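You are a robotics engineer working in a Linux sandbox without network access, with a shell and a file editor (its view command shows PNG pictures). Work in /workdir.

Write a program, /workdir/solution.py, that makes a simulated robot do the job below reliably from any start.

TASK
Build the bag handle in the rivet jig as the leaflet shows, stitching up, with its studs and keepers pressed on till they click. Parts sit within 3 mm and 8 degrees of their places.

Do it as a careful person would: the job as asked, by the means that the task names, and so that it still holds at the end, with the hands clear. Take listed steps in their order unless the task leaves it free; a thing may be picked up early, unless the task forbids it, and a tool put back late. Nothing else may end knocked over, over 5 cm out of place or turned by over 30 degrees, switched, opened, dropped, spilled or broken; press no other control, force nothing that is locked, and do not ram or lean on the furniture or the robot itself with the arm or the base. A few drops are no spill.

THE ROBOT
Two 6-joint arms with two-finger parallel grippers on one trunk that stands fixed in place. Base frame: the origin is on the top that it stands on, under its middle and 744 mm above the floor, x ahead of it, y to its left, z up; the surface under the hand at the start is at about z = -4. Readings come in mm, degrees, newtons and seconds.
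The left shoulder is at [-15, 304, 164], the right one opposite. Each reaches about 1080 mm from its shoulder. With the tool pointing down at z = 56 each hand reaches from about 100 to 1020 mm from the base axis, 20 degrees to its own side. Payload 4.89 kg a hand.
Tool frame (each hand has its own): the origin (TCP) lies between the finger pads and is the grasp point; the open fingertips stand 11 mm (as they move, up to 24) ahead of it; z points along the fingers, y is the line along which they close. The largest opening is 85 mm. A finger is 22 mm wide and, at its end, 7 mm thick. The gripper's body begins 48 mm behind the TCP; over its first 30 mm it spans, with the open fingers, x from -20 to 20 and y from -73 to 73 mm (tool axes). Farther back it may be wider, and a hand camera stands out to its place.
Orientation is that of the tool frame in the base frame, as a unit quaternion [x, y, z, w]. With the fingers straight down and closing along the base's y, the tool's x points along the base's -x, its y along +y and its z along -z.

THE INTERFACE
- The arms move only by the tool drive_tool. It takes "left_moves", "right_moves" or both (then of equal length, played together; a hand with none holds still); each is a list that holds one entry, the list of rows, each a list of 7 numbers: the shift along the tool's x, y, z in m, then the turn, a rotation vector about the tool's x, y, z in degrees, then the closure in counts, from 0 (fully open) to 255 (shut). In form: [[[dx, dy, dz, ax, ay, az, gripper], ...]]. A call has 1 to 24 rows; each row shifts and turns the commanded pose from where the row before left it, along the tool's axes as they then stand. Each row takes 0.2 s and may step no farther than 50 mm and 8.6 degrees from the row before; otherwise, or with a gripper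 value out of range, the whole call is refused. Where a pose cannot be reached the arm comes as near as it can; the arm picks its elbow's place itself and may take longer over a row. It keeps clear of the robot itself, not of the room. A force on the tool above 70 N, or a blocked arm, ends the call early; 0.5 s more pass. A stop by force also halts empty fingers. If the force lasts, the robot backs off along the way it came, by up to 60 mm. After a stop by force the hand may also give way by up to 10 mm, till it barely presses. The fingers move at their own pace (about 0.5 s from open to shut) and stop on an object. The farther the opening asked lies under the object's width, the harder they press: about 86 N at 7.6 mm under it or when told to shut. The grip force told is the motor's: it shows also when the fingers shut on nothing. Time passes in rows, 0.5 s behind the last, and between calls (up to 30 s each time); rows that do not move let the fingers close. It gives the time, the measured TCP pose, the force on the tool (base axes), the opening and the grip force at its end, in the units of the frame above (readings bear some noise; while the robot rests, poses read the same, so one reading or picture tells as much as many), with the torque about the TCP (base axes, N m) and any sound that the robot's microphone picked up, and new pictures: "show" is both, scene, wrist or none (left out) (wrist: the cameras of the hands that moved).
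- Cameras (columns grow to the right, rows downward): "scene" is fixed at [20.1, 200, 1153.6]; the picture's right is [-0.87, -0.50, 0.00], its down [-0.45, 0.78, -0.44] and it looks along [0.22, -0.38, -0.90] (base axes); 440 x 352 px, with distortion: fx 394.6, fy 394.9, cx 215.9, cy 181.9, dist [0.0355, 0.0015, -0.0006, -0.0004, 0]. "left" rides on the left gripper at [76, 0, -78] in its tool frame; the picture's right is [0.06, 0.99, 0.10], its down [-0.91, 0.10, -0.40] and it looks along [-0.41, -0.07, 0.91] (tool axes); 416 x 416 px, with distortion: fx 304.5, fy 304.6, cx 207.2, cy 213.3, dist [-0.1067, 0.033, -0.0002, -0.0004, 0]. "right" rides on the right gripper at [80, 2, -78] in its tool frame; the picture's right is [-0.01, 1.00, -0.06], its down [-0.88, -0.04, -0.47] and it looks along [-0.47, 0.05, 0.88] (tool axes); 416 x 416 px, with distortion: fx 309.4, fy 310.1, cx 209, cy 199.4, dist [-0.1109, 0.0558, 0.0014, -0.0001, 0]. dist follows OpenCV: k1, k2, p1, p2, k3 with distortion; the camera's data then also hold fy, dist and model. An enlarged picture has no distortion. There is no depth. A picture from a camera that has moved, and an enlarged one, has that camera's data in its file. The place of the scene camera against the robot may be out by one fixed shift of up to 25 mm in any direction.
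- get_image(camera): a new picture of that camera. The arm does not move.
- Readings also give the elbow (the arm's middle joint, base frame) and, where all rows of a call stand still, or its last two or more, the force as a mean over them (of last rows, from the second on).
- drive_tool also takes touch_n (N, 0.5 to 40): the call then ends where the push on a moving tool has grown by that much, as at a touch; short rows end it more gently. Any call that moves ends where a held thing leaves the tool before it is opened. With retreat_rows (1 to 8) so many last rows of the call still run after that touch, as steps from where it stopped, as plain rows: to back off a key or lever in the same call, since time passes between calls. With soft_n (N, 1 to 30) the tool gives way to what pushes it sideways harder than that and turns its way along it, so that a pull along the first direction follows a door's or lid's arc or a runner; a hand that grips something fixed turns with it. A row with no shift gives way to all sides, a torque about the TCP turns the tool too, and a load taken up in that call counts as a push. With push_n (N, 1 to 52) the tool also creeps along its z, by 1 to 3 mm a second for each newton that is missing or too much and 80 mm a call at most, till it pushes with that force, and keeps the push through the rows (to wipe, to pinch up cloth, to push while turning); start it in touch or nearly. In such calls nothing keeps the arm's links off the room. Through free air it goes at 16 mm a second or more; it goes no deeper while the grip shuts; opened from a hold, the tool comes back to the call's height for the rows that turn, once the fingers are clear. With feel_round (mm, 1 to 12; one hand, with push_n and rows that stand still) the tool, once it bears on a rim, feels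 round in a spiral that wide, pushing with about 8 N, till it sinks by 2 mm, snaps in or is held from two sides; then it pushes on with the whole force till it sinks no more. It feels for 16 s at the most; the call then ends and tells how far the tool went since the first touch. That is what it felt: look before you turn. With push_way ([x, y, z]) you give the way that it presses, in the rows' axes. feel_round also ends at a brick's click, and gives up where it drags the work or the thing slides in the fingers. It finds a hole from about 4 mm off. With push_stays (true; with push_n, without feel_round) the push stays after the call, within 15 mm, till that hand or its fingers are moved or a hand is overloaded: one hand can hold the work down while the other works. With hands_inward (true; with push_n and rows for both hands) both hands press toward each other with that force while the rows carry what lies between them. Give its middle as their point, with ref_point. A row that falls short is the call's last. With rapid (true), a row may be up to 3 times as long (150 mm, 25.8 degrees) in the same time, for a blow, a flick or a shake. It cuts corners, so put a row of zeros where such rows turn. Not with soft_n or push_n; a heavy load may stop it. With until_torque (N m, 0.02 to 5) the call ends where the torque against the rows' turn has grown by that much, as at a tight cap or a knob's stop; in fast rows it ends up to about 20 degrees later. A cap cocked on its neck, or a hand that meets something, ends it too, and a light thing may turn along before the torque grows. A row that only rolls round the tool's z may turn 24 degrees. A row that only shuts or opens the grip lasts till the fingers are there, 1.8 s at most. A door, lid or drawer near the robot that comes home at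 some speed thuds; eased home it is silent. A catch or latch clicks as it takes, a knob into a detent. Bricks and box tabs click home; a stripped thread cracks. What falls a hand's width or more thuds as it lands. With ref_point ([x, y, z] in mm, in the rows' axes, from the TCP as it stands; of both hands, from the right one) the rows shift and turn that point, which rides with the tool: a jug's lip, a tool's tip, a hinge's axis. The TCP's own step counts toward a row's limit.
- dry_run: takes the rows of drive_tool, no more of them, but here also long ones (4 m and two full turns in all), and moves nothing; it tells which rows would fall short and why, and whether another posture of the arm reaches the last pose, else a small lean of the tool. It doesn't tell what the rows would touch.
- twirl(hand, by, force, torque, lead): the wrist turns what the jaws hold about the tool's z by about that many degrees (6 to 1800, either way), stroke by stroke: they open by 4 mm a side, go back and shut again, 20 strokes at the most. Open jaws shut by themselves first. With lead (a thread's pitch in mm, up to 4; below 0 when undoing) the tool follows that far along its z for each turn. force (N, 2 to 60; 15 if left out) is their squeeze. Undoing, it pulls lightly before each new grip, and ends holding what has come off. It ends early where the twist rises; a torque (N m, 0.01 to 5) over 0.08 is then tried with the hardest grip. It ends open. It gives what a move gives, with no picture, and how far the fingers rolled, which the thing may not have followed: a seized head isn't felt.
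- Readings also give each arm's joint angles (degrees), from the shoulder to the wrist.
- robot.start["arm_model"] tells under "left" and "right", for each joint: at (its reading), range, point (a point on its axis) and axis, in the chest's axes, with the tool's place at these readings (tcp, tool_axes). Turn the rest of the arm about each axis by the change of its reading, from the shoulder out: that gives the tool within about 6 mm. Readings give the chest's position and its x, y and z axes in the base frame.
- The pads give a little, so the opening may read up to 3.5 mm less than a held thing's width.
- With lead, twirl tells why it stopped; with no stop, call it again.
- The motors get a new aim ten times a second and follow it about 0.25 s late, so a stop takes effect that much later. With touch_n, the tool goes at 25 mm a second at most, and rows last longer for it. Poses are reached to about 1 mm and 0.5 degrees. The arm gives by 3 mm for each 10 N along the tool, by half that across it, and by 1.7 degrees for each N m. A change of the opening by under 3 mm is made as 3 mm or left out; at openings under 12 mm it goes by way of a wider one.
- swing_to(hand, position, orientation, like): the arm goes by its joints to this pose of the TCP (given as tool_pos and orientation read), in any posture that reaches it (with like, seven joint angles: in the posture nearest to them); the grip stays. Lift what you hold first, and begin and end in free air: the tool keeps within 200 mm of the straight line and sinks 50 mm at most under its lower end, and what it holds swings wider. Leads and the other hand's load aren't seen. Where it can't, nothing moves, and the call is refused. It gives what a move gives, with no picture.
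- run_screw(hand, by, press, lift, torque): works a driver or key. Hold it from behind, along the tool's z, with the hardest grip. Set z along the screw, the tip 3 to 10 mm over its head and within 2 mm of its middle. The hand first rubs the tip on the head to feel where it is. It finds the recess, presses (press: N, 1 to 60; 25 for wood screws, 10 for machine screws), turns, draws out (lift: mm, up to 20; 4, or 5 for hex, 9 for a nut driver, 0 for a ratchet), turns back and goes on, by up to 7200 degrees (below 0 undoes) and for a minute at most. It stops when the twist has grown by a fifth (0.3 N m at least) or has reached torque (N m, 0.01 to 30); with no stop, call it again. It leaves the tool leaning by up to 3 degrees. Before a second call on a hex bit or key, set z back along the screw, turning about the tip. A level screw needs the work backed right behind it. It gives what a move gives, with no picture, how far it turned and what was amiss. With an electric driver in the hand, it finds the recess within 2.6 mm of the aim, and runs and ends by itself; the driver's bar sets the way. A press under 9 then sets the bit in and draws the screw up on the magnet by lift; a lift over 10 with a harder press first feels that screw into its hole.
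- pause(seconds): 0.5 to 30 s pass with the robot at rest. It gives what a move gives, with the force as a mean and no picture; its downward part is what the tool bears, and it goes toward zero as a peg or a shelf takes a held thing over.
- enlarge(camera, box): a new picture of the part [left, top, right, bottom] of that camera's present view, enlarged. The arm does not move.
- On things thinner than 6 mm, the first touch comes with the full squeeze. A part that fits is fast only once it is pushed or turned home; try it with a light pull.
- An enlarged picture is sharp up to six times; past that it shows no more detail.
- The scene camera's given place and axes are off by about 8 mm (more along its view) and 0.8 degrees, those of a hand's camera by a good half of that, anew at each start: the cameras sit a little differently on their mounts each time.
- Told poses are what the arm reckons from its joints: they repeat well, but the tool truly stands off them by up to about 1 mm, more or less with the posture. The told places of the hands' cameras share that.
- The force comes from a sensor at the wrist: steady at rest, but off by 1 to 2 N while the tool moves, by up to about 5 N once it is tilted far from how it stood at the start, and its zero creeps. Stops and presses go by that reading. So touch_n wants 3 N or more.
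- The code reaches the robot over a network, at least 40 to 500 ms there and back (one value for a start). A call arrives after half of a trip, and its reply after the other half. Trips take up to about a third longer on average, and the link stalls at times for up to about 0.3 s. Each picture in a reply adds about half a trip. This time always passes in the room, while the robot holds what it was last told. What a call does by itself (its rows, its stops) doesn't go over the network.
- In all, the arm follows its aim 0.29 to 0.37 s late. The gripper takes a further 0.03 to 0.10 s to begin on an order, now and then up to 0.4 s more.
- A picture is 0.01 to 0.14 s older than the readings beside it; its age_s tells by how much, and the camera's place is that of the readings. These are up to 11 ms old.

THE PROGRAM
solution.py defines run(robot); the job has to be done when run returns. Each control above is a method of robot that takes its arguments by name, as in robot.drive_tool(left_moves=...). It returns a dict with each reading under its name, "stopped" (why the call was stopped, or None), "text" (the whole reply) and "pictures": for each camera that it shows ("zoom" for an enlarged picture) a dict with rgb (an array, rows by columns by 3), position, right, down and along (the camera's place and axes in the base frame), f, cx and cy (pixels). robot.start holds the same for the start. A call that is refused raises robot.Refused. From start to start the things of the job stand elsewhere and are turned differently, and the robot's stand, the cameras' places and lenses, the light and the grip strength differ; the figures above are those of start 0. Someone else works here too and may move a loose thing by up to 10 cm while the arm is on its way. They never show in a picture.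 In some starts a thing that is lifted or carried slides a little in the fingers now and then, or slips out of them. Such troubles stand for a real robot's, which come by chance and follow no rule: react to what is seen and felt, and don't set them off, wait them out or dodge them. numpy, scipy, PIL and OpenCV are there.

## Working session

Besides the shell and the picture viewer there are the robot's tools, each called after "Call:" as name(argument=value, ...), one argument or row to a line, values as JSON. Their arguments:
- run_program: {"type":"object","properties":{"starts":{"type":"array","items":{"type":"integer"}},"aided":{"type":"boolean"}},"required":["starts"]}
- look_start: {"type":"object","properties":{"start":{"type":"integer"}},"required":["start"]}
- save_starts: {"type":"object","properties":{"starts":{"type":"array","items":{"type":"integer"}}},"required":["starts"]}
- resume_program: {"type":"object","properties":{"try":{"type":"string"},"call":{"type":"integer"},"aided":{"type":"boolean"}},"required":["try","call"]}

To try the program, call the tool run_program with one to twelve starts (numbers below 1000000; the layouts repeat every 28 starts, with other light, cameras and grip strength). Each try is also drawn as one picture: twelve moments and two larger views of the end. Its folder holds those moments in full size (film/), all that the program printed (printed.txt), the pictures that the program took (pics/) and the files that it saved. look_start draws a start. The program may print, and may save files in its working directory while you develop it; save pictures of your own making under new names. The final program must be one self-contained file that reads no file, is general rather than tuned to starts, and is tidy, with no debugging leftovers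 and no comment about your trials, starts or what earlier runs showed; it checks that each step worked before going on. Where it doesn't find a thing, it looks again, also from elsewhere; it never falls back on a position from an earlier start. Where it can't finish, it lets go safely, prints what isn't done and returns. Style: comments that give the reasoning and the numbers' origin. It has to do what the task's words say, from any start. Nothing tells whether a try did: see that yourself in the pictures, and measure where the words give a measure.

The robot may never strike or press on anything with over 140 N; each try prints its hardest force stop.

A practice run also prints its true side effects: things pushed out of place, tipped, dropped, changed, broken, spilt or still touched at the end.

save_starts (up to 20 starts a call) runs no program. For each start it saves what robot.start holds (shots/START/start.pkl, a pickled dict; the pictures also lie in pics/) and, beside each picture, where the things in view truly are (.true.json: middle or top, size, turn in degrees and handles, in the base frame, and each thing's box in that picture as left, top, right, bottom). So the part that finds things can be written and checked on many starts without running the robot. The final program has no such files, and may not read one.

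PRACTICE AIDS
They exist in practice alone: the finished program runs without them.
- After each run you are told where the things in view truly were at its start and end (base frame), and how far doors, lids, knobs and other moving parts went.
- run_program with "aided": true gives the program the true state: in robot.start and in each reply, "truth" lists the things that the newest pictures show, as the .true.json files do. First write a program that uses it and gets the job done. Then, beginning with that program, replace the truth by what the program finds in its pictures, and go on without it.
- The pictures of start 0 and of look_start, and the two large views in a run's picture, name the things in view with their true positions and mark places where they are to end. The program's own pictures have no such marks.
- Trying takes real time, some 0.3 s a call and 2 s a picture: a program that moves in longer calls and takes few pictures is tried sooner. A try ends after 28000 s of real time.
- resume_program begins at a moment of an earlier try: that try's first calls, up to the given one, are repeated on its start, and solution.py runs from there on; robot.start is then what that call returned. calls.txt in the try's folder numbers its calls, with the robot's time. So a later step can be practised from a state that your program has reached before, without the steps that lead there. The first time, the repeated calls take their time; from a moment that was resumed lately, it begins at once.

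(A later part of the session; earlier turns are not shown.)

```bash
cd /workdir && ls -la . src dev && wc -l src/*.py && cat src/10_head.py src/15_debug.py src/2*.py
```

```text
.:
total 120
drwxr-xr-x 11 agent agent  4096 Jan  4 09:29 .
drwxr-xr-x 22 root  root   4096 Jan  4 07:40 ..
drwxr-xr-x  2 agent agent  4096 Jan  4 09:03 __pycache__
drwxr-xr-x  2 agent agent  4096 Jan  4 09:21 dev
drwxr-xr-x  2 agent agent  4096 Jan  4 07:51 out
drwxr-xr-x  2 agent agent  4096 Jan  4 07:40 pics
drwxr-xr-x 43 agent agent  4096 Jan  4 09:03 runs
drwxr-xr-x 50 agent agent  4096 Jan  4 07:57 shots
-rw-r--r--  1 agent agent 77296 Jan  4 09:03 solution.py
drwxr-xr-x  2 agent agent  4096 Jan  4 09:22 src
drwxr-xr-x  2 agent agent  4096 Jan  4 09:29 src_v1
drwxr-xr-x  3 agent agent  4096 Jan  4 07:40 start0

dev:
total 132
drwxr-xr-x  2 agent agent 4096 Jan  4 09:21 .
drwxr-xr-x 11 agent agent 4096 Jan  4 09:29 ..
-rw-r--r--  1 agent agent  972 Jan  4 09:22 cmd.py
-rw-r--r--  1 agent agent 2137 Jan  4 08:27 common.py
-rw-r--r--  1 agent agent  701 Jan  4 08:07 dims.py
-rw-r--r--  1 agent agent 1502 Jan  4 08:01 dryan.py
-rw-r--r--  1 agent agent  316 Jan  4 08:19 ed.py
-rw-r--r--  1 agent agent  329 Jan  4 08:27 h0.py
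-rw-r--r--  1 agent agent  935 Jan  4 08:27 h1.py
-rw-r--r--  1 agent agent 2445 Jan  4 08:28 h2.py
-rw-r--r--  1 agent agent  588 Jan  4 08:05 leaf0.py
-rw-r--r--  1 agent agent  884 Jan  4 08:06 leaf1.py
-rw-r--r--  1 agent agent 2638 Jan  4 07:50 lib0.py
-rw-r--r--  1 agent agent 1097 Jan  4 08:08 main_cal.py
-rw-r--r--  1 agent agent 1613 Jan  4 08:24 main_hover.py
-rw-r--r--  1 agent agent 2259 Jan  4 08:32 main_x1.py
-rw-r--r--  1 agent agent 1094 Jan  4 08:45 main_x2.py
-rw-r--r--  1 agent agent 2279 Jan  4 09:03 main_x3.py
-rw-r--r--  1 agent agent 1213 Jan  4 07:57 map.py
-rwxr-xr-x  1 agent agent  153 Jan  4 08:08 mk.sh
-rw-r--r--  1 agent agent  978 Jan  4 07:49 mont.py
-rw-r--r--  1 agent agent 2025 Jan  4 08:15 reach.py
-rw-r--r--  1 agent agent  454 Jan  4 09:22 show.py
-rw-r--r--  1 agent agent  442 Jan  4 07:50 stats.py
-rw-r--r--  1 agent agent  407 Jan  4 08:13 sv0.py
-rw-r--r--  1 agent agent 1203 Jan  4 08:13 sv1.py
-rw-r--r--  1 agent agent 2256 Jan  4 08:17 sv2.py
-rw-r--r--  1 agent agent 1083 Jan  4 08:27 t1.py
-rw-r--r--  1 agent agent  215 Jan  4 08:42 t2.py
-rw-r--r--  1 agent agent  565 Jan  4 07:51 tile.py
-rw-r--r--  1 agent agent  483 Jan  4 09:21 tr.py
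-rw-r--r--  1 agent agent  653 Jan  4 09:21 walls.py
-rw-r--r--  1 agent agent  774 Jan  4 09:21 walls2.py

src:
total 120
drwxr-xr-x  2 agent agent  4096 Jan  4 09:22 .
drwxr-xr-x 11 agent agent  4096 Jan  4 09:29 ..
-rw-r--r--  1 agent agent  1787 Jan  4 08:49 10_head.py
-rw-r--r--  1 agent agent  1600 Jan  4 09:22 15_debug.py
-rw-r--r--  1 agent agent  4113 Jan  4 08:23 20_kin.py
-rw-r--r--  1 agent agent  5804 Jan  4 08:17 30_pic.py
-rw-r--r--  1 agent agent  4643 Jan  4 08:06 40_leaflet.py
-rw-r--r--  1 agent agent  7400 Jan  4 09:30 42_jig.py
-rw-r--r--  1 agent agent  5560 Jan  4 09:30 44_parts.py
-rw-r--r--  1 agent agent  6096 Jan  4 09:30 46_spot.py
-rw-r--r--  1 agent agent  6321 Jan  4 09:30 48_fit.py
-rw-r--r--  1 agent agent 13969 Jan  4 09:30 50_hand.py
-rw-r--r--  1 agent agent  9399 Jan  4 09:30 60_cell.py
-rw-r--r--  1 agent agent  7337 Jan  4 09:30 70_find.py
-rw-r--r--  1 agent agent  6060 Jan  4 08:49 80_take.py
-rw-r--r--  1 agent agent  1934 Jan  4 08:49 90_build.py
   65 src/10_head.py
   28 src/15_debug.py
   85 src/20_kin.py
  116 src/30_pic.py
   86 src/40_leaflet.py
  144 src/42_jig.py
  110 src/44_parts.py
  103 src/46_spot.py
  114 src/48_fit.py
  272 src/50_hand.py
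  163 src/60_cell.py
  137 src/70_find.py
  119 src/80_take.py
   45 src/90_build.py
 1587 total
import collections
import functools
import itertools
import math

import cv2
import numpy as np
from scipy import linalg, ndimage, optimize
from scipy.spatial import ConvexHull
from scipy.spatial.distance import cdist
from scipy.spatial.transform import Rotation

UP = np.array([0.0, 0.0, 1.0])
Blob = collections.namedtuple("Blob", "middle length width yaw area whole")


class Failed(Exception):
    """A step that could not be done; the text says which."""


class Mishap(Exception):
    """Something that went wrong with one part, so that its step has to begin again."""


def turn(axis, degrees):
    return cv2.Rodrigues(np.eye(3)["xyz".index(axis)] * math.radians(degrees))[0]


def aim(yaw, tilt=0.0):
    """Tool orientation: fingers down, camera facing `yaw`, fingers swung forward by `tilt`."""
    return turn("z", yaw) @ turn("y", -tilt) @ np.diag([-1.0, 1.0, -1.0])


def heading(degrees):
    return np.array([math.cos(math.radians(degrees)), math.sin(math.radians(degrees)), 0.0])


def bearing(vector):
    return math.degrees(math.atan2(vector[1], vector[0]))


def wrap(degrees, period=360.0):
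    return (degrees + period / 2) % period - period / 2


def at_height(point, z):
    return np.array([point[0], point[1], z], float)


def apart(a, b):
    """Distance seen from above."""
    return float(np.hypot(a[0] - b[0], a[1] - b[1]))


def angle_between(a, b):
    return np.degrees(Rotation.from_matrix(a.T @ b).magnitude())


def descend(cost, start, steps):
    """Downhill simplex from `start`, its first strides being `steps`."""
    simplex = np.vstack([start, start + np.diag(steps)])
    return optimize.minimize(cost, start, method="Nelder-Mead", options=dict(
        initial_simplex=simplex, xatol=0.01 * min(np.abs(steps)), fatol=np.inf, maxfev=500))


import pickle, time
np.set_printoptions(precision=2, suppress=True, linewidth=200)
LOG = []
RINGS = []
QUIET = False
NOTES = []
def note(*a):
    line = ' '.join(str(round(float(x), 2) if isinstance(x, (float, np.floating)) else x) for x in a)
    NOTES.append(line)
    if not QUIET: print(line)


def keep(tag, picture, **more):
    right, down, along = picture.told_axes.T
    data = dict(rgb=picture.rgb, position=picture.told_place, right=right, down=down, along=along, f=picture.focal[0], fy=picture.focal[1], cx=picture.middle[0] + .5, cy=picture.middle[1] + .5, dist=picture.dist)
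    hand = picture.hand
    LOG.append(dict(tag=tag, hand=hand.name, data=data, p=picture.tool_p, R=picture.tool_R, opening=picture.opening, error=hand.camera_error.copy(), jig=None if hand.jig is None else hand.jig.numbers, other=(hand.other.p, hand.other.R), t=hand.reply["t"], **more))
    return picture


TRACE = []
def odd(hand, rows, options):
    TRACE.append(dict(t=hand.reply["t"], hand=hand.name, rows=rows, options=options, p=hand.p, R=hand.R, force=hand.force, opening=hand.opening, stopped=hand.reply["stopped"], held=hand.held and hand.held.name, grip=hand.reply[hand.name + "_grip_force"]))
    lines = [l for l in hand.reply["text"].split("\n") if not l.startswith(("t:", "left_", "right_", "chest ", "left joints", "right joints", "head pan", "stops so far", "hardest press"))]
    lines = [l.replace("the force on the tool changed by as much as was asked", "touch").split("; the commanded")[0] for l in lines]
    if lines: note("   >>", round(hand.reply["t"], 1), " | ".join(lines)[:260])


# ---------------------------------------------------------------------------------------------
# Kinematics and clearance
# ---------------------------------------------------------------------------------------------
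# Link lengths as robot.start["arm_model"] gives them. The right arm mirrors the left one in y.
ARM_FOOT = np.array([60.0, 420.0, 0.0])
SHOULDER_Z, UPPER_ARM, FOREARM = 164.0, 425.0, 392.0
SHOULDER_SIDE, FOREARM_SIDE, WRIST_SIDE = 138.0, 7.0, 134.0
WRIST_LINK, TOOL_LENGTH = 100.0, 242.0


@functools.lru_cache
def shares(counts):
    return linalg.block_diag(*(np.linspace((1, 0), (0, 1), count) for count in counts))


def rods(*specs):
    """Rods (one end, other end, radius, count) as rows of balls, each (x, y, z, radius)."""
    ends = np.array([(*end, spec[2]) for spec in specs for end in spec[:2]], float)
    return shares(tuple(spec[3] for spec in specs)) @ ends


def gap(balls, others):
    return (cdist(balls[:, :3], others[:, :3]) - balls[:, 3:] - others[:, 3]).min()


def flat_gap(balls, others):
    """The gap as seen from above."""
    return gap(balls * (1, 1, 0, 1), others * (1, 1, 0, 1))


# The camera mast between the arms: foot, bracket and pole, measured in hand-camera pictures.
MAST = rods(((0, 0, 20), (0, 0, 50), 45, 2), ((40, 0, 100), (-80, 0, 100), 25, 5),
            ((-10, 0, 100), (-150, 0, 850), 22, 25))


class Posture:
    """An arm's elbow-up posture: swing, reach and height of its wrist, and the wrist's angles.

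    Paths are straight lines in these six numbers, so they never wind a joint past its end.
    """

    def __init__(self, sign, numbers):
        self.numbers = np.asarray(numbers, float)
        swing, reach, height, pitch, bend, roll = map(float, numbers)
        out, side = heading(swing), heading(swing - 90)
        wrist = ARM_FOOT + reach * out + WRIST_SIDE * side + height * UP
        axes = aim(swing, pitch) @ turn("x", 90 - bend)
        link = -axes[:, 0]
        mirror = np.array([1.0, sign, 1.0, 1.0])
        self.R = axes @ turn("z", -roll) * np.outer(mirror[:3], mirror[:3])
        self.p = wrist * mirror[:3] + TOOL_LENGTH * self.R[:, 2]

        hub, knuckle = ARM_FOOT + SHOULDER_Z * UP, wrist - WRIST_LINK * link
        ahead, above = (knuckle - hub) @ out, knuckle[2] - SHOULDER_Z
        span = math.hypot(ahead, above)
        # 8 mm short of the stretched arm, and some degrees inside the joints' ranges.
        self.valid = (150 < span < UPPER_ARM + FOREARM - 8 and ahead > 20 and reach > 80
                      and abs(swing) < 165 and abs(roll) < 167 and 25 < bend < 155)
        lean = math.atan2(ahead, above) - math.acos(
            min((UPPER_ARM ** 2 + span ** 2 - FOREARM ** 2) / (2 * UPPER_ARM * span), 1.0))
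        elbow = hub + UPPER_ARM * (out * math.sin(lean) + UP * math.cos(lean))
        cuff = knuckle - (WRIST_SIDE - FOREARM_SIDE) * side
        self.inner = mirror * rods(
            (ARM_FOOT, ARM_FOOT + 20 * UP, 75, 2), (hub - 100 * UP, hub + 20 * UP, 60, 5),
            (hub + 38 * side, hub + 158 * side, 60, 5),
            (hub + SHOULDER_SIDE * side, elbow + SHOULDER_SIDE * side, 50, 14))
        self.middle = mirror * rods((elbow + 27 * side, elbow + 147 * side, 55, 4),
                                    (elbow + FOREARM_SIDE * side, cuff, 38, 12))
        self.outer = mirror * rods((cuff - 20 * side, knuckle, 40, 5),
                                   (knuckle - 10 * link, wrist + 10 * link, 40, 4))

    @classmethod
    def of(cls, sign, p, R):
        mirror = np.array([1.0, sign, 1.0])
        wrist = (p - TOOL_LENGTH * R[:, 2]) * mirror - ARM_FOOT
        x, z = R[:, 0] * mirror, R[:, 2] * mirror
        reach = np.sqrt(max(wrist[:2] @ wrist[:2] - WRIST_SIDE ** 2, 0))
        swing = bearing(wrist) + bearing((reach, WRIST_SIDE))
        out, side = heading(swing), heading(swing - 90)
        pitch = np.arctan2(z @ out, -z[2])
        link = out * np.cos(pitch) + UP * np.sin(pitch)
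        roll = np.arctan2(x @ np.cross(z, link), -x @ link)
        return cls(sign, [swing, reach, wrist[2], *np.degrees([pitch, np.arccos(z @ side), roll])])
```

```bash
cd /workdir && cat src/3*.py src/40*.py
```

```text
# ---------------------------------------------------------------------------------------------
# Pictures
# ---------------------------------------------------------------------------------------------
def fingertip(opening):
    """How far the fingertips stand ahead of the TCP: they swing on 57 mm links, 11 to 24 mm."""
    return 23.9 - 57.0 + np.sqrt(57.0 ** 2 - (opening / 2 - 6.3) ** 2)


def corners(*ranges):
    return np.array(list(itertools.product(*ranges)), float)


class Picture:
    """A hand camera's picture. Its pose follows the hand's present camera calibration."""

    def __init__(self, hand, data):
        self.hand, self.rgb = hand, data["rgb"]
        self.told_place = np.array(data["position"], float)
        self.told_axes = np.c_[data["right"], data["down"], data["along"]]
        self.focal = np.array([data["f"], data.get("fy", data["f"])])
        self.middle = np.array([data["cx"], data["cy"]]) - 0.5  # told from the picture's corner
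        self.dist = np.array(data.get("dist", np.zeros(5)), float)
        self.tool_p, self.tool_R, self.opening = hand.p, hand.R, hand.opening

    def pose(self, error=None):
        """The camera's place and axes, given its mounting error (shift in mm, turn in degrees)."""
        error = self.hand.camera_error if error is None else error
        return (self.told_place + self.told_axes @ error[:3],
                self.told_axes @ cv2.Rodrigues(np.radians(error[3:]))[0])

    def project(self, points, error=None):
        place, axes = self.pose(error)
        seen = (np.asarray(points) - place) @ axes
        flat = seen[..., :2] / np.maximum(seen[..., 2:], 1.0)
        x, y = flat[..., 0], flat[..., 1]
        k1, k2, p1, p2, _ = self.dist
        r2 = np.minimum(x * x + y * y, 2.0)  # the lens model only holds inside the picture
        radial = 1 + k1 * r2 + k2 * r2 * r2
        bent = np.stack([x * radial + 2 * p1 * x * y + p2 * (r2 + 2 * x * x),
                         y * radial + 2 * p2 * x * y + p1 * (r2 + 2 * y * y)], -1)
        return bent * self.focal + self.middle

    def rays(self, pixels):
        bent = (np.reshape(pixels, (-1, 1, 2)) - self.middle) / self.focal
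        flat = cv2.undistortPoints(bent, np.eye(3), self.dist)[:, 0]
        return np.c_[flat, np.ones(len(flat))] @ self.pose()[1].T

    def on_level(self, pixels, z):
        """Where the pixels' rays meet the level z."""
        place, rays = self.pose()[0], self.rays(pixels)
        return place + rays * (z - place[2]) / np.minimum(rays[:, 2:], -0.05)

    def sample(self, image, pixels):
        pixels = np.asarray(pixels, np.float32)
        return cv2.remap(image, pixels[..., 0], pixels[..., 1], cv2.INTER_LINEAR,
                         borderMode=cv2.BORDER_REPLICATE)

    def shows(self, points, rim=3):
        pixels = self.project(points)
        return ((pixels > rim) & (pixels < np.array(self.rgb.shape[1::-1]) - 1 - rim)).all(-1)

    def cover(self, bodies):
        """Mask of the pixels that convex bodies, each given by its corners, take up."""
        mask = np.zeros(self.rgb.shape[:2], np.uint8)
        for body in bodies:
            outline = cv2.convexHull(np.int32(np.round(self.project(body).clip(-9e3, 9e3) * 16)))
            cv2.fillConvexPoly(mask, outline, 1, shift=4)
        return mask > 0

    def fingers(self, spare=3.0):
        """Mask of the hand's own fingers and body, `spare` mm larger all round."""
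        inner, tip = self.opening / 2 - spare, fingertip(self.opening)
        bodies = [corners((-30, 24 + spare), (-75, 75), (-60, spare - 48))]
        for side in (-1, 1):
            pad = corners((-11 - spare, 11 + spare), (inner, inner + 8 + 2 * spare), [tip + spare])
            root = corners((-11 - spare, 11 + spare), (inner, inner + 17 + 2 * spare), [tip - 38])
            links = np.vstack([corners((-20, 20 + spare), (inner + 2, inner + 34), [tip - 38]),
                               corners((-20, 20 + spare), (6, 76), [-58])])
            bodies += [np.vstack([pad, root]) * (1, side, 1), links * (1, side, 1)]
        return self.cover([body @ self.tool_R.T + self.tool_p for body in bodies])


def colours(rgb, blur=0.8):
    """Log brightness, warmth (red over blue) and redness (red over green) of each pixel.

    Shade, grain and colour casts only add constants here, so the wood looks plain in the ratios.
    """
    red, green, blue = np.moveaxis(np.log(cv2.GaussianBlur(np.float32(rgb), (0, 0), blur) + 4), 2, 0)
    return np.dstack([(red + green + blue) / 3, red - blue, red - green])


class TopView:
    """A picture laid out on a level, rows along the bearing `yaw` and columns to its left."""

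    def __init__(self, picture, middle, half, grain, yaw=0.0):
        self.picture, self.grain = picture, grain
        self.axes = np.array([heading(yaw), heading(yaw + 90)])
        reach = np.round(np.broadcast_to(half, 2) / grain).astype(int)
        self.origin = np.asarray(middle, float) - reach * grain @ self.axes
        self.points = self.place(np.moveaxis(np.indices(2 * reach + 1), 0, 2))
        self.pixels = picture.project(self.points)
        # Blur first where a cell spans several pixels, or the grain of the picture would stay.
        spacing = np.linalg.norm(self.pixels[tuple(reach)] - self.pixels[tuple(reach + 1)]) / 1.4
        self.colours = self.lay(colours(picture.rgb, float(np.clip(spacing / 2, 0.6, 3))))
        self.seen = picture.shows(self.points) & (self.lay(np.float32(picture.fingers())) == 0)

    def place(self, cell):
        return self.origin + np.asarray(cell) * self.grain @ self.axes

    def distance(self, point):
        return np.hypot(self.points[..., 0] - point[0], self.points[..., 1] - point[1])

    def lay(self, image):
        return self.picture.sample(image, self.pixels)


# ---------------------------------------------------------------------------------------------
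# The leaflet
# ---------------------------------------------------------------------------------------------
# Places on the sheet are in sheet widths, to the right of and up from the middle of its lower
# edge. Its nine drawings of the jig, each 0.25 long: middle, fall to the right, darkness.
DRAWINGS = [((-0.319, 0.544), 0.076, 1.0), ((0, 0.521), 0.08, 0.5), ((0.319, 0.511), 0.076, 0.5),
            ((-0.319, 0.295), 0.074, 0.5), ((0, 0.298), 0.076, 0.5), ((0.319, 0.305), 0.076, 0.5),
            ((-0.319, 0.096), 0.076, 0.5), ((0, 0.118), 0.076, 1.0), ((0.319, 0.108), 0.0, 1.0)]
# The long strip that hovers over the jig in step 3 and in step 5, from end to end.
STRIP_IN_STEP = {3: ((0.235, 0.585), (0.405, 0.533)), 5: ((-0.085, 0.373), (0.085, 0.322))}
SHEET_HEIGHT, STAND_DEPTH = 0.73, 0.46
SHEET_LEAN = 60.0  # degrees from the table


def on_sheet(sheet, table, places):
    """Base-frame points of places on a sheet (x, y of its foot, bearing of its back, width)."""
    x, y, yaw, width = (np.asarray(sheet, float)[..., i, None] for i in range(4))
    right, up = np.transpose(places)
    back = up * np.cos(np.radians(SHEET_LEAN))
    cos, sin = np.cos(np.radians(yaw)), np.sin(np.radians(yaw))
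    return np.stack([x + width * (back * cos + right * sin), y + width * (back * sin - right * cos),
                     table + width * up * np.sin(np.radians(SHEET_LEAN))], -1)


def darkness(picture, reach):
    """0 on the brightest surface within `reach` pixels, 1 where the picture is black."""
    grey = cv2.GaussianBlur(picture.rgb.astype(np.float32).mean(2), (0, 0), 0.8)
    return 1 - grey / (ndimage.grey_closing(grey, size=reach) + 1)


def match_sheet(picture, table, guesses):
    """The sheet, near the best of the guesses, whose drawings fit the picture, and how well."""
    places, expected = [], []
    for middle, fall, dark in DRAWINGS:
        left, right = np.add(middle, (-0.125, fall / 2)), np.add(middle, (0.125, -fall / 2))
        for point in np.linspace(left, right, 4):
            places += [point, point - (0.01, 0.04)]
            expected += [dark, 0]
        places += [left - (0.035, 0), right + (0.035, 0)]
        expected += [0, 0]
    expected = np.array(expected)
    span = np.ptp(picture.project(on_sheet(np.mean(guesses, 0), table, places))[:, 0])
    ink = cv2.GaussianBlur(darkness(picture, int(span / 9)), (0, 0), span / 90)
    hidden = np.float32(picture.fingers())

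    def correlation(sheets):
        points = on_sheet(np.atleast_2d(sheets), table, places)
        pixels = picture.project(points)
        seen = picture.shows(points) & (picture.sample(hidden, pixels) == 0)
        count = seen.sum(1, keepdims=True) + 1e-6
        a, b = ((v - (v * seen).sum(1, keepdims=True) / count) * seen
                for v in (picture.sample(ink, pixels), expected))
        return ((a * b).sum(1) / np.sqrt((a * a).sum(1) * (b * b).sum(1) + 0.5)
                * np.minimum(1, count[:, 0] / (0.6 * len(places))))

    starts = guesses[np.argsort(-correlation(guesses))[:4]]
    fits = [descend(lambda s: -correlation(s)[0], start, (6, 6, 2, 10)) for start in starts]
    best = min(fits, key=lambda fit: fit.fun)
    return best.x, -best.fun


def read_order(picture, sheet, table):
    """The long strips from the bottom up, or None if steps 3 and 5 do not tell them apart."""
    span = np.ptp(picture.project(on_sheet(sheet, table, [(-0.5, 0.3), (0.5, 0.3)]))[:, 0])
    ink, hidden = darkness(picture, int(span / 9)), np.float32(picture.fingers())
    shade = {}
    for step, ends in STRIP_IN_STEP.items():
        # The drawn strip is thin: try lines a little above and below and keep the darkest.
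        lines = np.array([on_sheet(sheet, table, np.linspace(*ends, 15) + (0, rise))
                          for rise in np.linspace(-0.012, 0.012, 13)])
        pixels = picture.project(lines)
        if not picture.shows(lines).all() or picture.sample(hidden, pixels).any():
            return None
        shade[step] = np.median(picture.sample(ink, pixels), axis=1).max()
    note("shade", shade)
    if abs(shade[3] - shade[5]) < 0.15:  # printed black reads about 0.75, beige about 0.35
        return None
    return ("black", "beige") if shade[3] > shade[5] else ("beige", "black")


def leaflet_corners(sheet, table):
    """The corners of the wedge that the sheet and its stand fill."""
    face = on_sheet(sheet, table, list(itertools.product((-0.5, 0.5), (0, SHEET_HEIGHT))))
    return np.vstack([face, face[::2] + heading(sheet[2]) * sheet[3] * STAND_DEPTH])
```

```bash
cd /workdir && cat src/42_jig.py src/44_parts.py src/46_spot.py src/48_fit.py
```

```text
# ---------------------------------------------------------------------------------------------
# The jig, and calibrating a hand camera on it
# ---------------------------------------------------------------------------------------------
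# Sizes of the kit, measured in calibrated close-ups. The whole kit comes a few percent larger or
# smaller; that one factor ("scale") is read off the spacing of the pockets.
PLATE = (396.0, 81.0)
PLATE_TOP, BAR_TOP = 6.0, 21.0  # above the table
POCKETS = np.array([-120.0, -55.0, 0.0, 55.0, 120.0])  # along the bar, from right to left
POCKET_RADIUS, POCKET_DEPTH = 7.0, 2.0
RIM_DEPTH = 0.8  # the rim that a pocket shows lies this far under the top that the fingers feel
GUIDES = corners((-132, -32, 32, 132), (-16, 16))  # pins, 8 by 6 mm, that flank the strips
SCREWS = corners((-186, 186), (-29, 29))


class Jig:
    """The jig as one hand sees it: middle pocket (on top of the bar), bearing of the bar, scale."""

    def __init__(self, numbers):
        self.numbers = np.array(numbers, float)
        self.middle, self.yaw, self.scale = self.numbers[:3], numbers[3], numbers[4]
        self.table = self.middle[2] - BAR_TOP * self.scale

    def at(self, points):
        """Base-frame places of points given along, across and above the bar."""
        return self.middle + self.scale * np.asarray(points) @ turn("z", self.yaw).T

    def pockets(self):
        return self.at(corners(POCKETS, [0], [-RIM_DEPTH]))

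    def covers(self, points, spare=0.0):
        offset = (points - self.middle) @ turn("z", self.yaw)[:, :2] / self.scale
        return (np.abs(offset) < np.array(PLATE) / 2 + spare).all(-1)

    def fittings(self):
        """Boxes round the bar, the guides and the screws, with 2 mm to spare."""
        boxes = [corners((-172, 172), (-14, 14), (-15, 0))]
        boxes += [corners((x - 6, x + 6), (y - 5, y + 5), (-15, 12)) for x, y in GUIDES]
        boxes += [corners((x - 7, x + 7), (y - 7, y + 7), [-14]) for x, y in SCREWS]
        return [self.at(box) for box in boxes]

    def guides(self):
        return rods(*((*self.at([(x, y, -11), (x, y, 8)]), 4, 4) for x, y in GUIDES))

    def balls(self):
        """Balls along the rim of the plate, the edges of the bar and the guides."""
        x, y = np.array(PLATE) / 2 - 3
        rim = self.at([(x, y, -18), (x, -y, -18), (-x, -y, -18), (-x, y, -18), (x, y, -18)])
        bar = [self.at([(-163, side, -7), (163, side, -7)]) for side in (-5, 5)]
        return np.vstack([rods(*((a, b, 3, 70) for a, b in zip(rim, rim[1:])),
                               *((a, b, 7, 50) for a, b in bar)), self.guides()])


def rectangles(view, mask, least_area):
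    """For each blob of the mask: middle, length, width, bearing, area, and if it is seen whole."""
    labels, _ = ndimage.label(mask)
    unseen = ndimage.binary_dilation(~view.seen, iterations=2, border_value=1)
    found = []
    for number, window in enumerate(ndimage.find_objects(labels), 1):
        cells = np.argwhere(labels[window] == number) + [w.start for w in window]
        if len(cells) * view.grain ** 2 >= least_area:
            middle, sides, angle = cv2.minAreaRect(np.int32(cells))
            yaw = bearing(view.axes[0]) + angle + (90 if sides[1] > sides[0] else 0)
            found.append(Blob(view.place(middle), (max(sides) + 1) * view.grain,
                              (min(sides) + 1) * view.grain, yaw, len(cells) * view.grain ** 2,
                              not unseen[tuple(cells.T)].any()))
    return found


def find_plate(view):
    """The blob of the jig's blue plate, whole or in part, or None."""
    warmth = view.colours[..., 1]
    blue, wood = np.percentile(warmth[view.seen], (1, 60))
    # Grey things (bar, floor, walls) lie about half way from wood to blue.
    mask = (warmth < wood - max(0.68 * (wood - blue), 0.4)) & view.seen
    mask = ndimage.binary_closing(mask, iterations=3) | mask
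    blobs = [blob for blob in rectangles(view, mask, 4000) if 0.8 < blob.width / PLATE[1] < 1.25]
    return max(blobs, key=lambda blob: blob.area, default=None)


def find_ring(picture, middle, radius, reach, signed=True):
    """The middle of a round rim within `reach` of where it is expected, or None.

    A pocket is shaded inside all round (`signed`); a hole may show anything that lies under it.
    """
    grain = radius / 30
    view = TopView(picture, middle, reach + 1.4 * radius, grain)
    layers = cv2.GaussianBlur(view.colours, (0, 0), 1.2)[..., :1 if signed else 3]
    angles = np.linspace(0, 2 * np.pi, 48, endpoint=False)
    spokes = np.c_[np.cos(angles), np.sin(angles)]

    def steps(centres, radii):
        """Outward change of colour along each spoke, between the given radii."""
        cells = centres[:, None, None] + spokes[:, None] * radii[:, None]
        flat = cells.reshape(len(centres), -1, 2)[..., ::-1]
        change = np.diff(picture.sample(layers, flat).reshape(*cells.shape[:3], -1), axis=2)
        seen = picture.sample(np.float32(view.seen), flat).reshape(cells.shape[:3]).min(2) > 0.99
        return (change[..., 0] if signed else np.linalg.norm(change, axis=3)) * seen[..., None]

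    offsets = np.arange(-reach, reach, 2.5 * grain) / grain
    centres = np.array(list(itertools.product(offsets, offsets))) + len(layers) // 2
    coarse = steps(centres, np.array([25.0, 28.5, 32.0, 35.5])).max(2)
    centre, size = centres[np.sqrt(coarse.clip(0, 0.3)).mean(1).argmax()], 30.0
    for band in (6, 3):
        radii = size + np.arange(-band, band + 0.1, 0.25)
        edge = ndimage.gaussian_filter1d(steps(centre[None], radii)[0], 2, axis=1)
        found = radii[edge.argmax(1)] + 0.125
        usable = edge.max(1) > 0
        if usable.sum() < 30:
            return None
        fit = optimize.least_squares(lambda c: (spokes @ c[:2] + c[2] - found)[usable],
                                     (0, 0, size), loss="cauchy", f_scale=0.5)
        centre, size = centre + fit.x[:2], fit.x[2]
    if (np.abs(fit.fun) < 1.2).sum() < 30 or not 25 < size < 35:
        return None
    RINGS.append(size * grain)
    return view.place(centre)


def find_pockets(picture, jig, reach):
    """Sightings (picture, pocket, pixel) of the pockets that the picture shows."""
    rims = [(index, find_ring(picture, middle, POCKET_RADIUS * jig.scale, reach))
            for index, middle in enumerate(jig.pockets()) if picture.shows(middle, 10)]
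    return [(picture, index, picture.project(rim)) for index, rim in rims if rim is not None]


def adjust(sightings, rough):
    """The camera's mounting error and the jig that explain the sightings, and their misses (mm)."""
    # What is known beforehand: the mount to 5 mm and 0.5 degrees, the jig to about 10 mm.
    prior = np.r_[np.zeros(6), rough.numbers]
    doubt = np.array([5, 5, 5, 0.5, 0.5, 0.5, 15, 15, 6, 3, 0.04])

    def misses(x):
        pockets = Jig(x[6:]).pockets()
        return np.array([(picture.project(pockets[index], x[:6]) - pixel) / picture.focal
                         * np.linalg.norm(pockets[index] - picture.told_place)
                         for picture, index, pixel in sightings])

    def weighed(x):
        return np.r_[misses(x).ravel() / 0.2, (x - prior) / doubt]  # a sighting is good to 0.2 mm

    x = optimize.least_squares(weighed, prior, x_scale=doubt, loss="soft_l1").x
    return x[:6], Jig(x[6:]), np.linalg.norm(misses(x), axis=1)


# ---------------------------------------------------------------------------------------------
# The parts
# ---------------------------------------------------------------------------------------------
def lathe(*profile):
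    """Corners of a round body, from (radius, height) pairs."""
    return np.array([radius * heading(angle) + z * UP
                     for radius, z in profile for angle in range(0, 360, 10)])


def leather(start, end, holes, grips):
    """A piece of the 25 mm wide leather, whose ends are rounded."""
    slab = np.vstack([lathe((5, 0), (5, LEATHER))[::3] + centre
                      for centre in corners((start + 5, end - 5), (-7.5, 7.5), [0])])
    rims = [(lathe((HOLE_RADIUS, LEATHER)) + (x, 0, 0), 1) for x in holes]
    return Kind([slab], rims, {0: [Grip(25, ALONG, x, -2, abs(x) / 3) for x in grips]}, len(holes))


def metal(width, yaws, x=0, z=0, bother=0, shown=0):
    """A grip, and the same with either edge of the pads, for where there is little room."""
    return [Grip(width, yaws, x, z, bother + 20 * (aside != shown), aside) for aside in (shown, 7, -7)]


def toppled(width, yaws, righting, moving, length, middle):
    """Grips for a fallen part: at x = `righting` to right it, and others that merely move it."""
    return [Grip(width, yaws, righting, tilt=RIGHTING[0]), Grip(width, ALONG, moving, bother=70),
            *metal(length, ACROSS, middle, bother=90)]


# A part's frame has its origin under its middle (a tab's: under its hole) and x along the handle.
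# Each way in which it can lie is a turn about its y axis, in degrees; 0 is upright.
# A grip meets this width with the hand turned by one of `yaws` and leaning by `tilt`. It puts the
# fingertips at (x, z) over the ground, with the part `shown` mm toward the camera in the pads.
Grip = collections.namedtuple("Grip", "width yaws x z bother shown tilt", defaults=(0,) * 5)
# A kind's convex pieces, the rims that show from above (1) or below (-1), and its grips by lie.
Kind = collections.namedtuple("Kind", "bodies rims lies holes round", defaults=(0, False))
LEATHER, HOLE_RADIUS = 3.5, 3.7
ALONG, ACROSS, ANY_YAW = (0, 180), (90, 270), range(0, 360, 20)
RIGHTING = (-52, 36)  # the hand can lean this far before its plug or its camera nears the table
LONG_STRIP = leather(-145, 145, POCKETS, (0, 75, -75, 100, -100))  # clear of the rest's rails
DOME = [(7.5 * x, 6.2 + 6.3 * y) for x, y, _ in map(heading, range(0, 90, 12))]
KINDS = {
    "post": Kind([lathe((6.4, 0), (6.5, 2.2)), lathe((2.9, 2.2), (2.9, 16.9), (1.5, 19))],
                 [(lathe((1.5, 19))[::2], 1)],
                 {0: metal(5.8, ANY_YAW, z=10, shown=4), 104: toppled(5.8, [0], 12, 17, 19.5, 10)},
                 round=True),
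    "stud": Kind([lathe((7.5, 0), *DOME)], [(lathe((3.4, 0)), -1)],
                 {0: metal(15, ANY_YAW, z=0.3), 90: toppled(15, [0], 4, 4, 12.5, 6),
                  180: toppled(15, ANY_YAW, 1, 0, 15, 0)}, round=True),
    "keeper": Kind([np.vstack([corners((-5.6, 5.6), (-15.6, 15.6), (9, 11.2)),
                               corners((-5, 5), (-15, 15), [11.8])]),
                    corners((-5.6, 5.6), (-15.6, -13), (0, 9)),
                    corners((-5.6, 5.6), (13, 15.6), (0, 9))], [],
                   {0: metal(31.2, ALONG, z=3) + metal(11.2, ACROSS, z=6.5, bother=45),
                    90: toppled(31.2, [0], 7, 6, 11.8, 6),
                    180: toppled(31.2, ALONG, 2, 0, 11.2, 0)}),
    "tab": leather(-22, 36, [0], [-8]),  # the fingers have to pass the jig's outer guides
    "core": leather(-90, 90, POCKETS[1:4], (0, 75, -75)),
    "beige": LONG_STRIP,
    "black": LONG_STRIP,
}


class Part:
    """A part at a pose, with the trust (0 to 1) that it is really there."""

    def __init__(self, name, p, R, scale, trust=1.0):
        self.name, self.p, self.R, self.scale, self.trust = name, p, R, scale, trust
        self.kind, self.yaw = KINDS[name], bearing(R[:, 1]) - 90
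        self.slant = math.degrees(math.acos(np.clip(R[2, 2], -1, 1)))
        self.lie = min(self.kind.lies, key=lambda lie: abs(lie - self.slant))

    def at(self, points):
        return self.p + self.scale * np.asarray(points) @ self.R.T

    def moved(self, p, R=np.eye(3)):
        """The same part in the frame in which its present frame has the pose (p, R)."""
        return Part(self.name, p + R @ self.p, R @ self.R, self.scale, self.trust)

    def seen_from(self, p, R):
        return self.moved(-p @ R, R.T)

    def bounds(self):
        points = np.vstack(self.kind.bodies)
        return points.min(0), points.max(0)

    def middle(self):
        return self.at(np.mean(self.bounds(), 0))

    def foot(self):
        return self.at(np.vstack(self.kind.bodies))[:, 2].min()

    def turned(self, R):
        """The part with another orientation, its middle staying where it is."""
        turned = Part(self.name, self.p, R, self.scale, self.trust)
        return turned.moved(self.middle() - turned.middle())

    def box(self, spare=0.0):
        low, high = self.bounds()
        return self.at(corners(*zip(low - (spare, spare, 0), high + (spare, spare, 0))))

    def balls(self):
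        """Balls that fill it, in rows along its length."""
        low, high = self.bounds()
        radius = max(min(high - low) / 2, 5)
        spans = [np.linspace(-half, half, math.ceil(half / 7.5) + 1)
                 for half in ((high - low) / 2 - radius).clip(0)]
        centres = self.at((low + high) / 2 + corners(*spans))
        return np.c_[centres, np.full(len(centres), radius * self.scale)]


# ---------------------------------------------------------------------------------------------
# Spotting parts from afar
# ---------------------------------------------------------------------------------------------
def surroundings(view, window):
    """The median colour of the square of `window` mm round each cell."""
    size = int(window / view.grain) | 1
    offset = np.array([4.0, 0.0, 0.0])
    packed = np.uint8(((view.colours - offset) * 64 + 128.5).clip(0, 255))
    nearest = ndimage.distance_transform_edt(~view.seen, return_indices=True)[1]
    return (cv2.medianBlur(packed[tuple(nearest)], size) - 128.0) / 64 + offset


def wood_colour(view):
    """The table's colour: it is the warmest of the large surfaces."""
    cells = view.colours[view.seen]
    return np.median(cells[np.abs(cells[:, 1] - np.percentile(cells[:, 1], 70)) < 0.08], 0)


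def spot_metal(view, scale):
    """Posts, studs and keepers in a top view, each as (name, middle, bearing, trust)."""
    tints, camera = view.colours - wood_colour(view), view.picture.pose()[0]
    bright, warm, _ = np.moveaxis(view.colours - surroundings(view, 48), 2, 0)
    # Brass is warmer than wood and steel colder; either may glint. Knots are merely dark.
    contrast = np.hypot(warm / np.where(warm > 0, 0.2, 0.12), bright.clip(0) / 0.4)
    # Where a part merges with a plate's corner, its brass or its glint still tells.
    brass = (tints[..., 1] > 0.2) & (tints[..., 1] > tints[..., 2] + 0.1)
    glint = ndimage.binary_dilation(ndimage.white_tophat(tints[..., 0], 7) > 0.35, iterations=3)
    found = []
    for mask, weight in ((contrast > 1, 1.0), (brass, 0.9), (glint & ~brass, 0.5)):
        mask = ndimage.binary_fill_holes(ndimage.binary_closing(mask & view.seen))
        for blob in rectangles(view, mask, 40):
            length, width = blob.length / scale, blob.width / scale
            if length > 48 or not 6 < width < 26:
                continue
            distance = view.distance(blob.middle)
            inside = mask & (distance < blob.length / 2)
            rim = view.seen & (np.abs(distance - blob.length / 2 - 7) < 3)
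            if not inside.any() or not rim.any():
                continue
            lean = apart(camera, blob.middle) / camera[2]  # seen aslant, a part looks longer
            # A true part is of its size and colour, stands out well and lies on plain ground.
            plainly = (weight * min(1, contrast[inside].max() / 2.2) * (1 if blob.whole else 0.6)
                       * np.exp(-min(tints[rim, 1].std() / 0.2, 0.8) ** 2))
            cold = tints[inside, 1].mean() < -0.03
            solid = length > 26 and blob.area / scale ** 2 > 270 + 180 * lean
            for name, size, looks in (
                    ("stud", (14 + 4 * lean, 14), 1 if cold else 0.3),
                    ("post", (14 + 10 * lean, 14), 0.3 if cold or solid else 1),
                    ("keeper", (34 + 6 * lean, 14 + 6 * lean), 1 - 0.4 * cold if solid else 0.4)):
                sized = np.exp(-((length - size[0]) / 11) ** 2 - ((width - size[1]) / 8) ** 2)
                found.append((name, blob.middle, blob.yaw + 90, plainly * sized * looks))
    return found


def find_bars(view, shade, length, width, count):
    """The best places of a bar that stands out in `shade`, each as (middle, bearing, trust)."""
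    if (shade[view.seen] > 0.6).sum() * view.grain ** 2 < 0.3 * length * width:
        return []
    size = int(np.hypot(*shade.shape))
    shade = np.float32(np.where(view.seen, shade.clip(0, 2), np.nan))
    inner, flank = (int(round(share * width / view.grain)) for share in (0.28, 0.72))
    cells, beyond = int(length / view.grain) | 1, int(20 / view.grain)
    # A ridge all along the bar, and none just beyond its ends.
    kernel = np.r_[np.full(beyond, -0.25 / beyond), np.full(cells, 1 / cells),
                   np.full(beyond, -0.25 / beyond)]
    yaws, scores = np.arange(0, 180, 900 / length), []
    for yaw in yaws:
        warp = cv2.getRotationMatrix2D((shade.shape[1] / 2, shade.shape[0] / 2), -yaw, 1)
        warp[:, 2] += (size - np.array(shade.shape[::-1])) / 2
        turned = cv2.warpAffine(shade, warp, (size, size), borderValue=np.nan)
        ridge = (np.minimum(np.roll(turned, inner, 1), np.roll(turned, -inner, 1))
                 - np.maximum(np.roll(turned, flank, 1), np.roll(turned, -flank, 1)))
        score = ndimage.correlate1d(np.nan_to_num(ridge.clip(0, 1), nan=0.1), kernel, axis=0)
        scores.append(cv2.warpAffine(score, warp, shade.shape[::-1], flags=cv2.WARP_INVERSE_MAP))
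    best, found = np.max(scores, 0), []
    for _ in range(count):
        cell = np.unravel_index(best.argmax(), best.shape)
        found.append((view.place(cell), yaws[np.argmax([s[cell] for s in scores])], best[cell]))
        best = best * (view.distance(view.place(cell)) > 35)
    return found


def spot_leather(view, scale):
    """Strips and tabs in a top view, each as (name, middle, bearing, trust)."""
    bright = (view.colours - surroundings(view, 200))[..., 0]
    _, warm, red = np.moveaxis(view.colours - wood_colour(view), 2, 0)
    # Each shade is about 1 or more on its leather, and 0 on wood.
    looks = {"beige": ((bright + 2 * (warm + 0.18).clip(None, 0)) / 0.2, 290, 1),
             "black": (-(warm + 0.4 * bright) / 0.25, 290, 1),
             "core": (red / 0.3, 180, 1), "tab": (red / 0.16, 56, 2)}
    found = []
    for name, (shade, length, count) in looks.items():
        for middle, yaw, trust in find_bars(view, shade, length * scale, 25 * scale, count):
            if name == "tab":  # its brass ring, yellower than all else, marks the outer end
                ends = [view.distance(middle + way * scale * heading(yaw)) < 22 for way in (44, -44)]
                yellow = [(warm - red > 0.12)[view.seen & end].sum() for end in ends]
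                trust *= np.clip(np.ptp(yellow) * view.grain ** 2 / 150, 0.3, 1)
                yaw += 180 * np.argmax(yellow)
                middle = middle - 7 * scale * heading(yaw)
            found.append((name, middle, yaw, trust))
    return found


# ---------------------------------------------------------------------------------------------
# Fitting a part's outline to a close-up
# ---------------------------------------------------------------------------------------------
class Edges:
    """The colour edges of a picture, for fitting parts that lie near `point`."""

    def __init__(self, picture, point):
        self.picture = picture
        self.per_mm = picture.focal[0] / np.linalg.norm(point - picture.pose()[0])
        self.blur = max(0.16 * self.per_mm, 0.8)
        rgb = cv2.GaussianBlur(np.float32(picture.rgb), (0, 0), self.blur)
        # Relative changes of brightness, warmth and redness. Dividing by a broad mean, rather
        # than taking logarithms, leaves a blurred edge where it is.
        level = cv2.GaussianBlur(rgb, (0, 0), 6 * self.blur) + 10
        mix = np.float32([[1 / 3, 1.2, 1.2], [1 / 3, 0, -1.2], [1 / 3, -1.2, 0]])
        gx, gy = (cv2.Sobel(rgb, -1, *way) / level @ mix for way in ((1, 0), (0, 1)))
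        self.tensor = np.dstack([(gx * gx).sum(2), 2 * (gx * gy).sum(2), (gy * gy).sum(2)])
        self.tensor /= np.median(self.tensor[..., ::2]) + 1e-7  # in units of the picture's grain
        self.hidden = np.float32(picture.fingers(0.6))

    def across(self, pixels, normals, tensor=None):
        """Edge strength across the outline: `pixels` holds a row for each of its points."""
        tensor = self.picture.sample(self.tensor if tensor is None else tensor, pixels)
        x, y = normals.T
        return np.sqrt(np.einsum("ijk,ki->ij", tensor, [x * x, x * y, y * y]).clip(0))

    def outline(self, part):
        """Points (part's frame) on its visible outline and rims, and their normals (picture)."""
        picture, loops, hulls = self.picture, [], []
        for body in part.kind.bodies:
            pixels = np.float32(picture.project(part.at(body)))
            order = cv2.convexHull(pixels, returnPoints=False)[:, 0]
            loops.append(evenly(body[order], int(12 * np.sqrt(np.ptp(body, axis=0).sum()))))
            hulls.append(pixels[order])
        toward = picture.pose()[0] - part.p
        facing = toward @ part.R[:, 2] / np.linalg.norm(toward)
        loops += [rim for rim, side in part.kind.rims if side * facing > 0.3]
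        points, normals = [], []
        for index, loop in enumerate(loops):
            pixels = picture.project(part.at(loop))
            along = np.roll(pixels, 1, 0) - np.roll(pixels, -1, 0)
            free = picture.shows(part.at(loop)) & (picture.sample(self.hidden, pixels[None])[0] == 0)
            for hull in (hulls[:index] + hulls[index + 1:]) if index < len(hulls) else ():
                free &= [cv2.pointPolygonTest(hull, tuple(pixel), True) < -0.1 for pixel in pixels]
            points.append(loop[free])
            normals.append((along[:, ::-1] * (1, -1) / np.hypot(*along.T)[:, None])[free])
        return np.vstack(points), np.vstack(normals)

    def search(self, seeds, ways, reach):
        """The seeds, each shifted along two ways to where it meets most edges; the best first."""
        step = max(np.sqrt(np.prod(reach)) / 14, 0.3)
        shifts = corners(*(np.arange(-r, r + step / 2, step) for r in reach)) @ ways
        tensor = cv2.GaussianBlur(self.tensor, (0, 0), 0.4 * step * self.per_mm)
        found = []
        for seed in seeds:
            points, normals = self.outline(seed)
            if len(points) < 20:
                found.append((0, seed))
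                continue
            skip = len(points) // 90 + 1
            pixels = self.picture.project(seed.at(points[::skip])[:, None] + shifts)
            strength = self.across(pixels, normals[::skip], tensor)
            scores = (strength / (strength + 8)).mean(0)
            found.append((scores.max(), seed.moved(shifts[scores.argmax()])))
        return [part for _, part in sorted(found, key=lambda pair: -pair[0])]

    def snap_to(self, part, band):
        """Outline points, their normals and the edges' pixels within `band` mm; the share found."""
        points, normals = self.outline(part)
        if len(points) < 20:
            return points[:0], normals[:0], normals[:0], 0.0
        offsets = np.linspace(-1, 1, 41) * max(band * self.per_mm, 1.5)
        pixels = self.picture.project(part.at(points))[:, None] + normals[:, None] * offsets[:, None]
        strength = self.across(pixels, normals)
        peak = strength.argmax(1)
        found = (peak % 40 > 0) & (strength.max(1) > 3.5)
        return points[found], normals[found], pixels[found, peak[found]], found.mean()

    def refine(self, part, axes, doubt, prior=None):
        """The pose near `part` that fits the edges; its trust is the share of them found.

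        `doubt` says how far (mm, degrees) it may lie from `prior`, along and about the axes.
        """
        def posed(x):
            spin = cv2.Rodrigues(axes @ np.radians(x[3:]))[0]
            return Part(part.name, prior.p + axes @ x[:3], spin @ prior.R, part.scale)

        def misses(x):
            return ((self.picture.project(posed(x).at(points)) - edges) * normals).sum(1) / self.blur

        prior = prior or part
        x = np.r_[(part.p - prior.p) @ axes,
                  Rotation.from_matrix(part.R @ prior.R.T).as_rotvec(degrees=True) @ axes]
        for band in (2.5, 1.6) * (part.kind.holes > 1) + (1.0, 0.6, 0.4):
            points, normals, edges, _ = self.snap_to(posed(x), band)
            for _ in range(4):  # Gauss-Newton, in which stray edges count little
                miss = misses(x)
                slopes = np.transpose([(misses(x + step) - miss) / 0.01 for step in 0.01 * np.eye(6)])
                weighed = slopes.T * 0.5 / (1 + (2 * miss / max(band, 1) ** 2) ** 2)
                pull = np.diag(1 / np.square(doubt))
                x = x - np.linalg.solve(weighed @ slopes + pull, weighed @ miss + pull @ x)
        fitted = posed(x)
        fitted.trust = self.snap_to(fitted, 0.3)[3]
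        return fitted


def evenly(loop, count):
    """So many points at even steps round a closed line."""
    loop = np.vstack([loop, loop[:1]])
    run = np.r_[0, np.linalg.norm(np.diff(loop, axis=0), axis=1).cumsum()]
    steps = np.linspace(0, run[-1], count, endpoint=False)
    return np.transpose([np.interp(steps, run, column) for column in loop.T])
```

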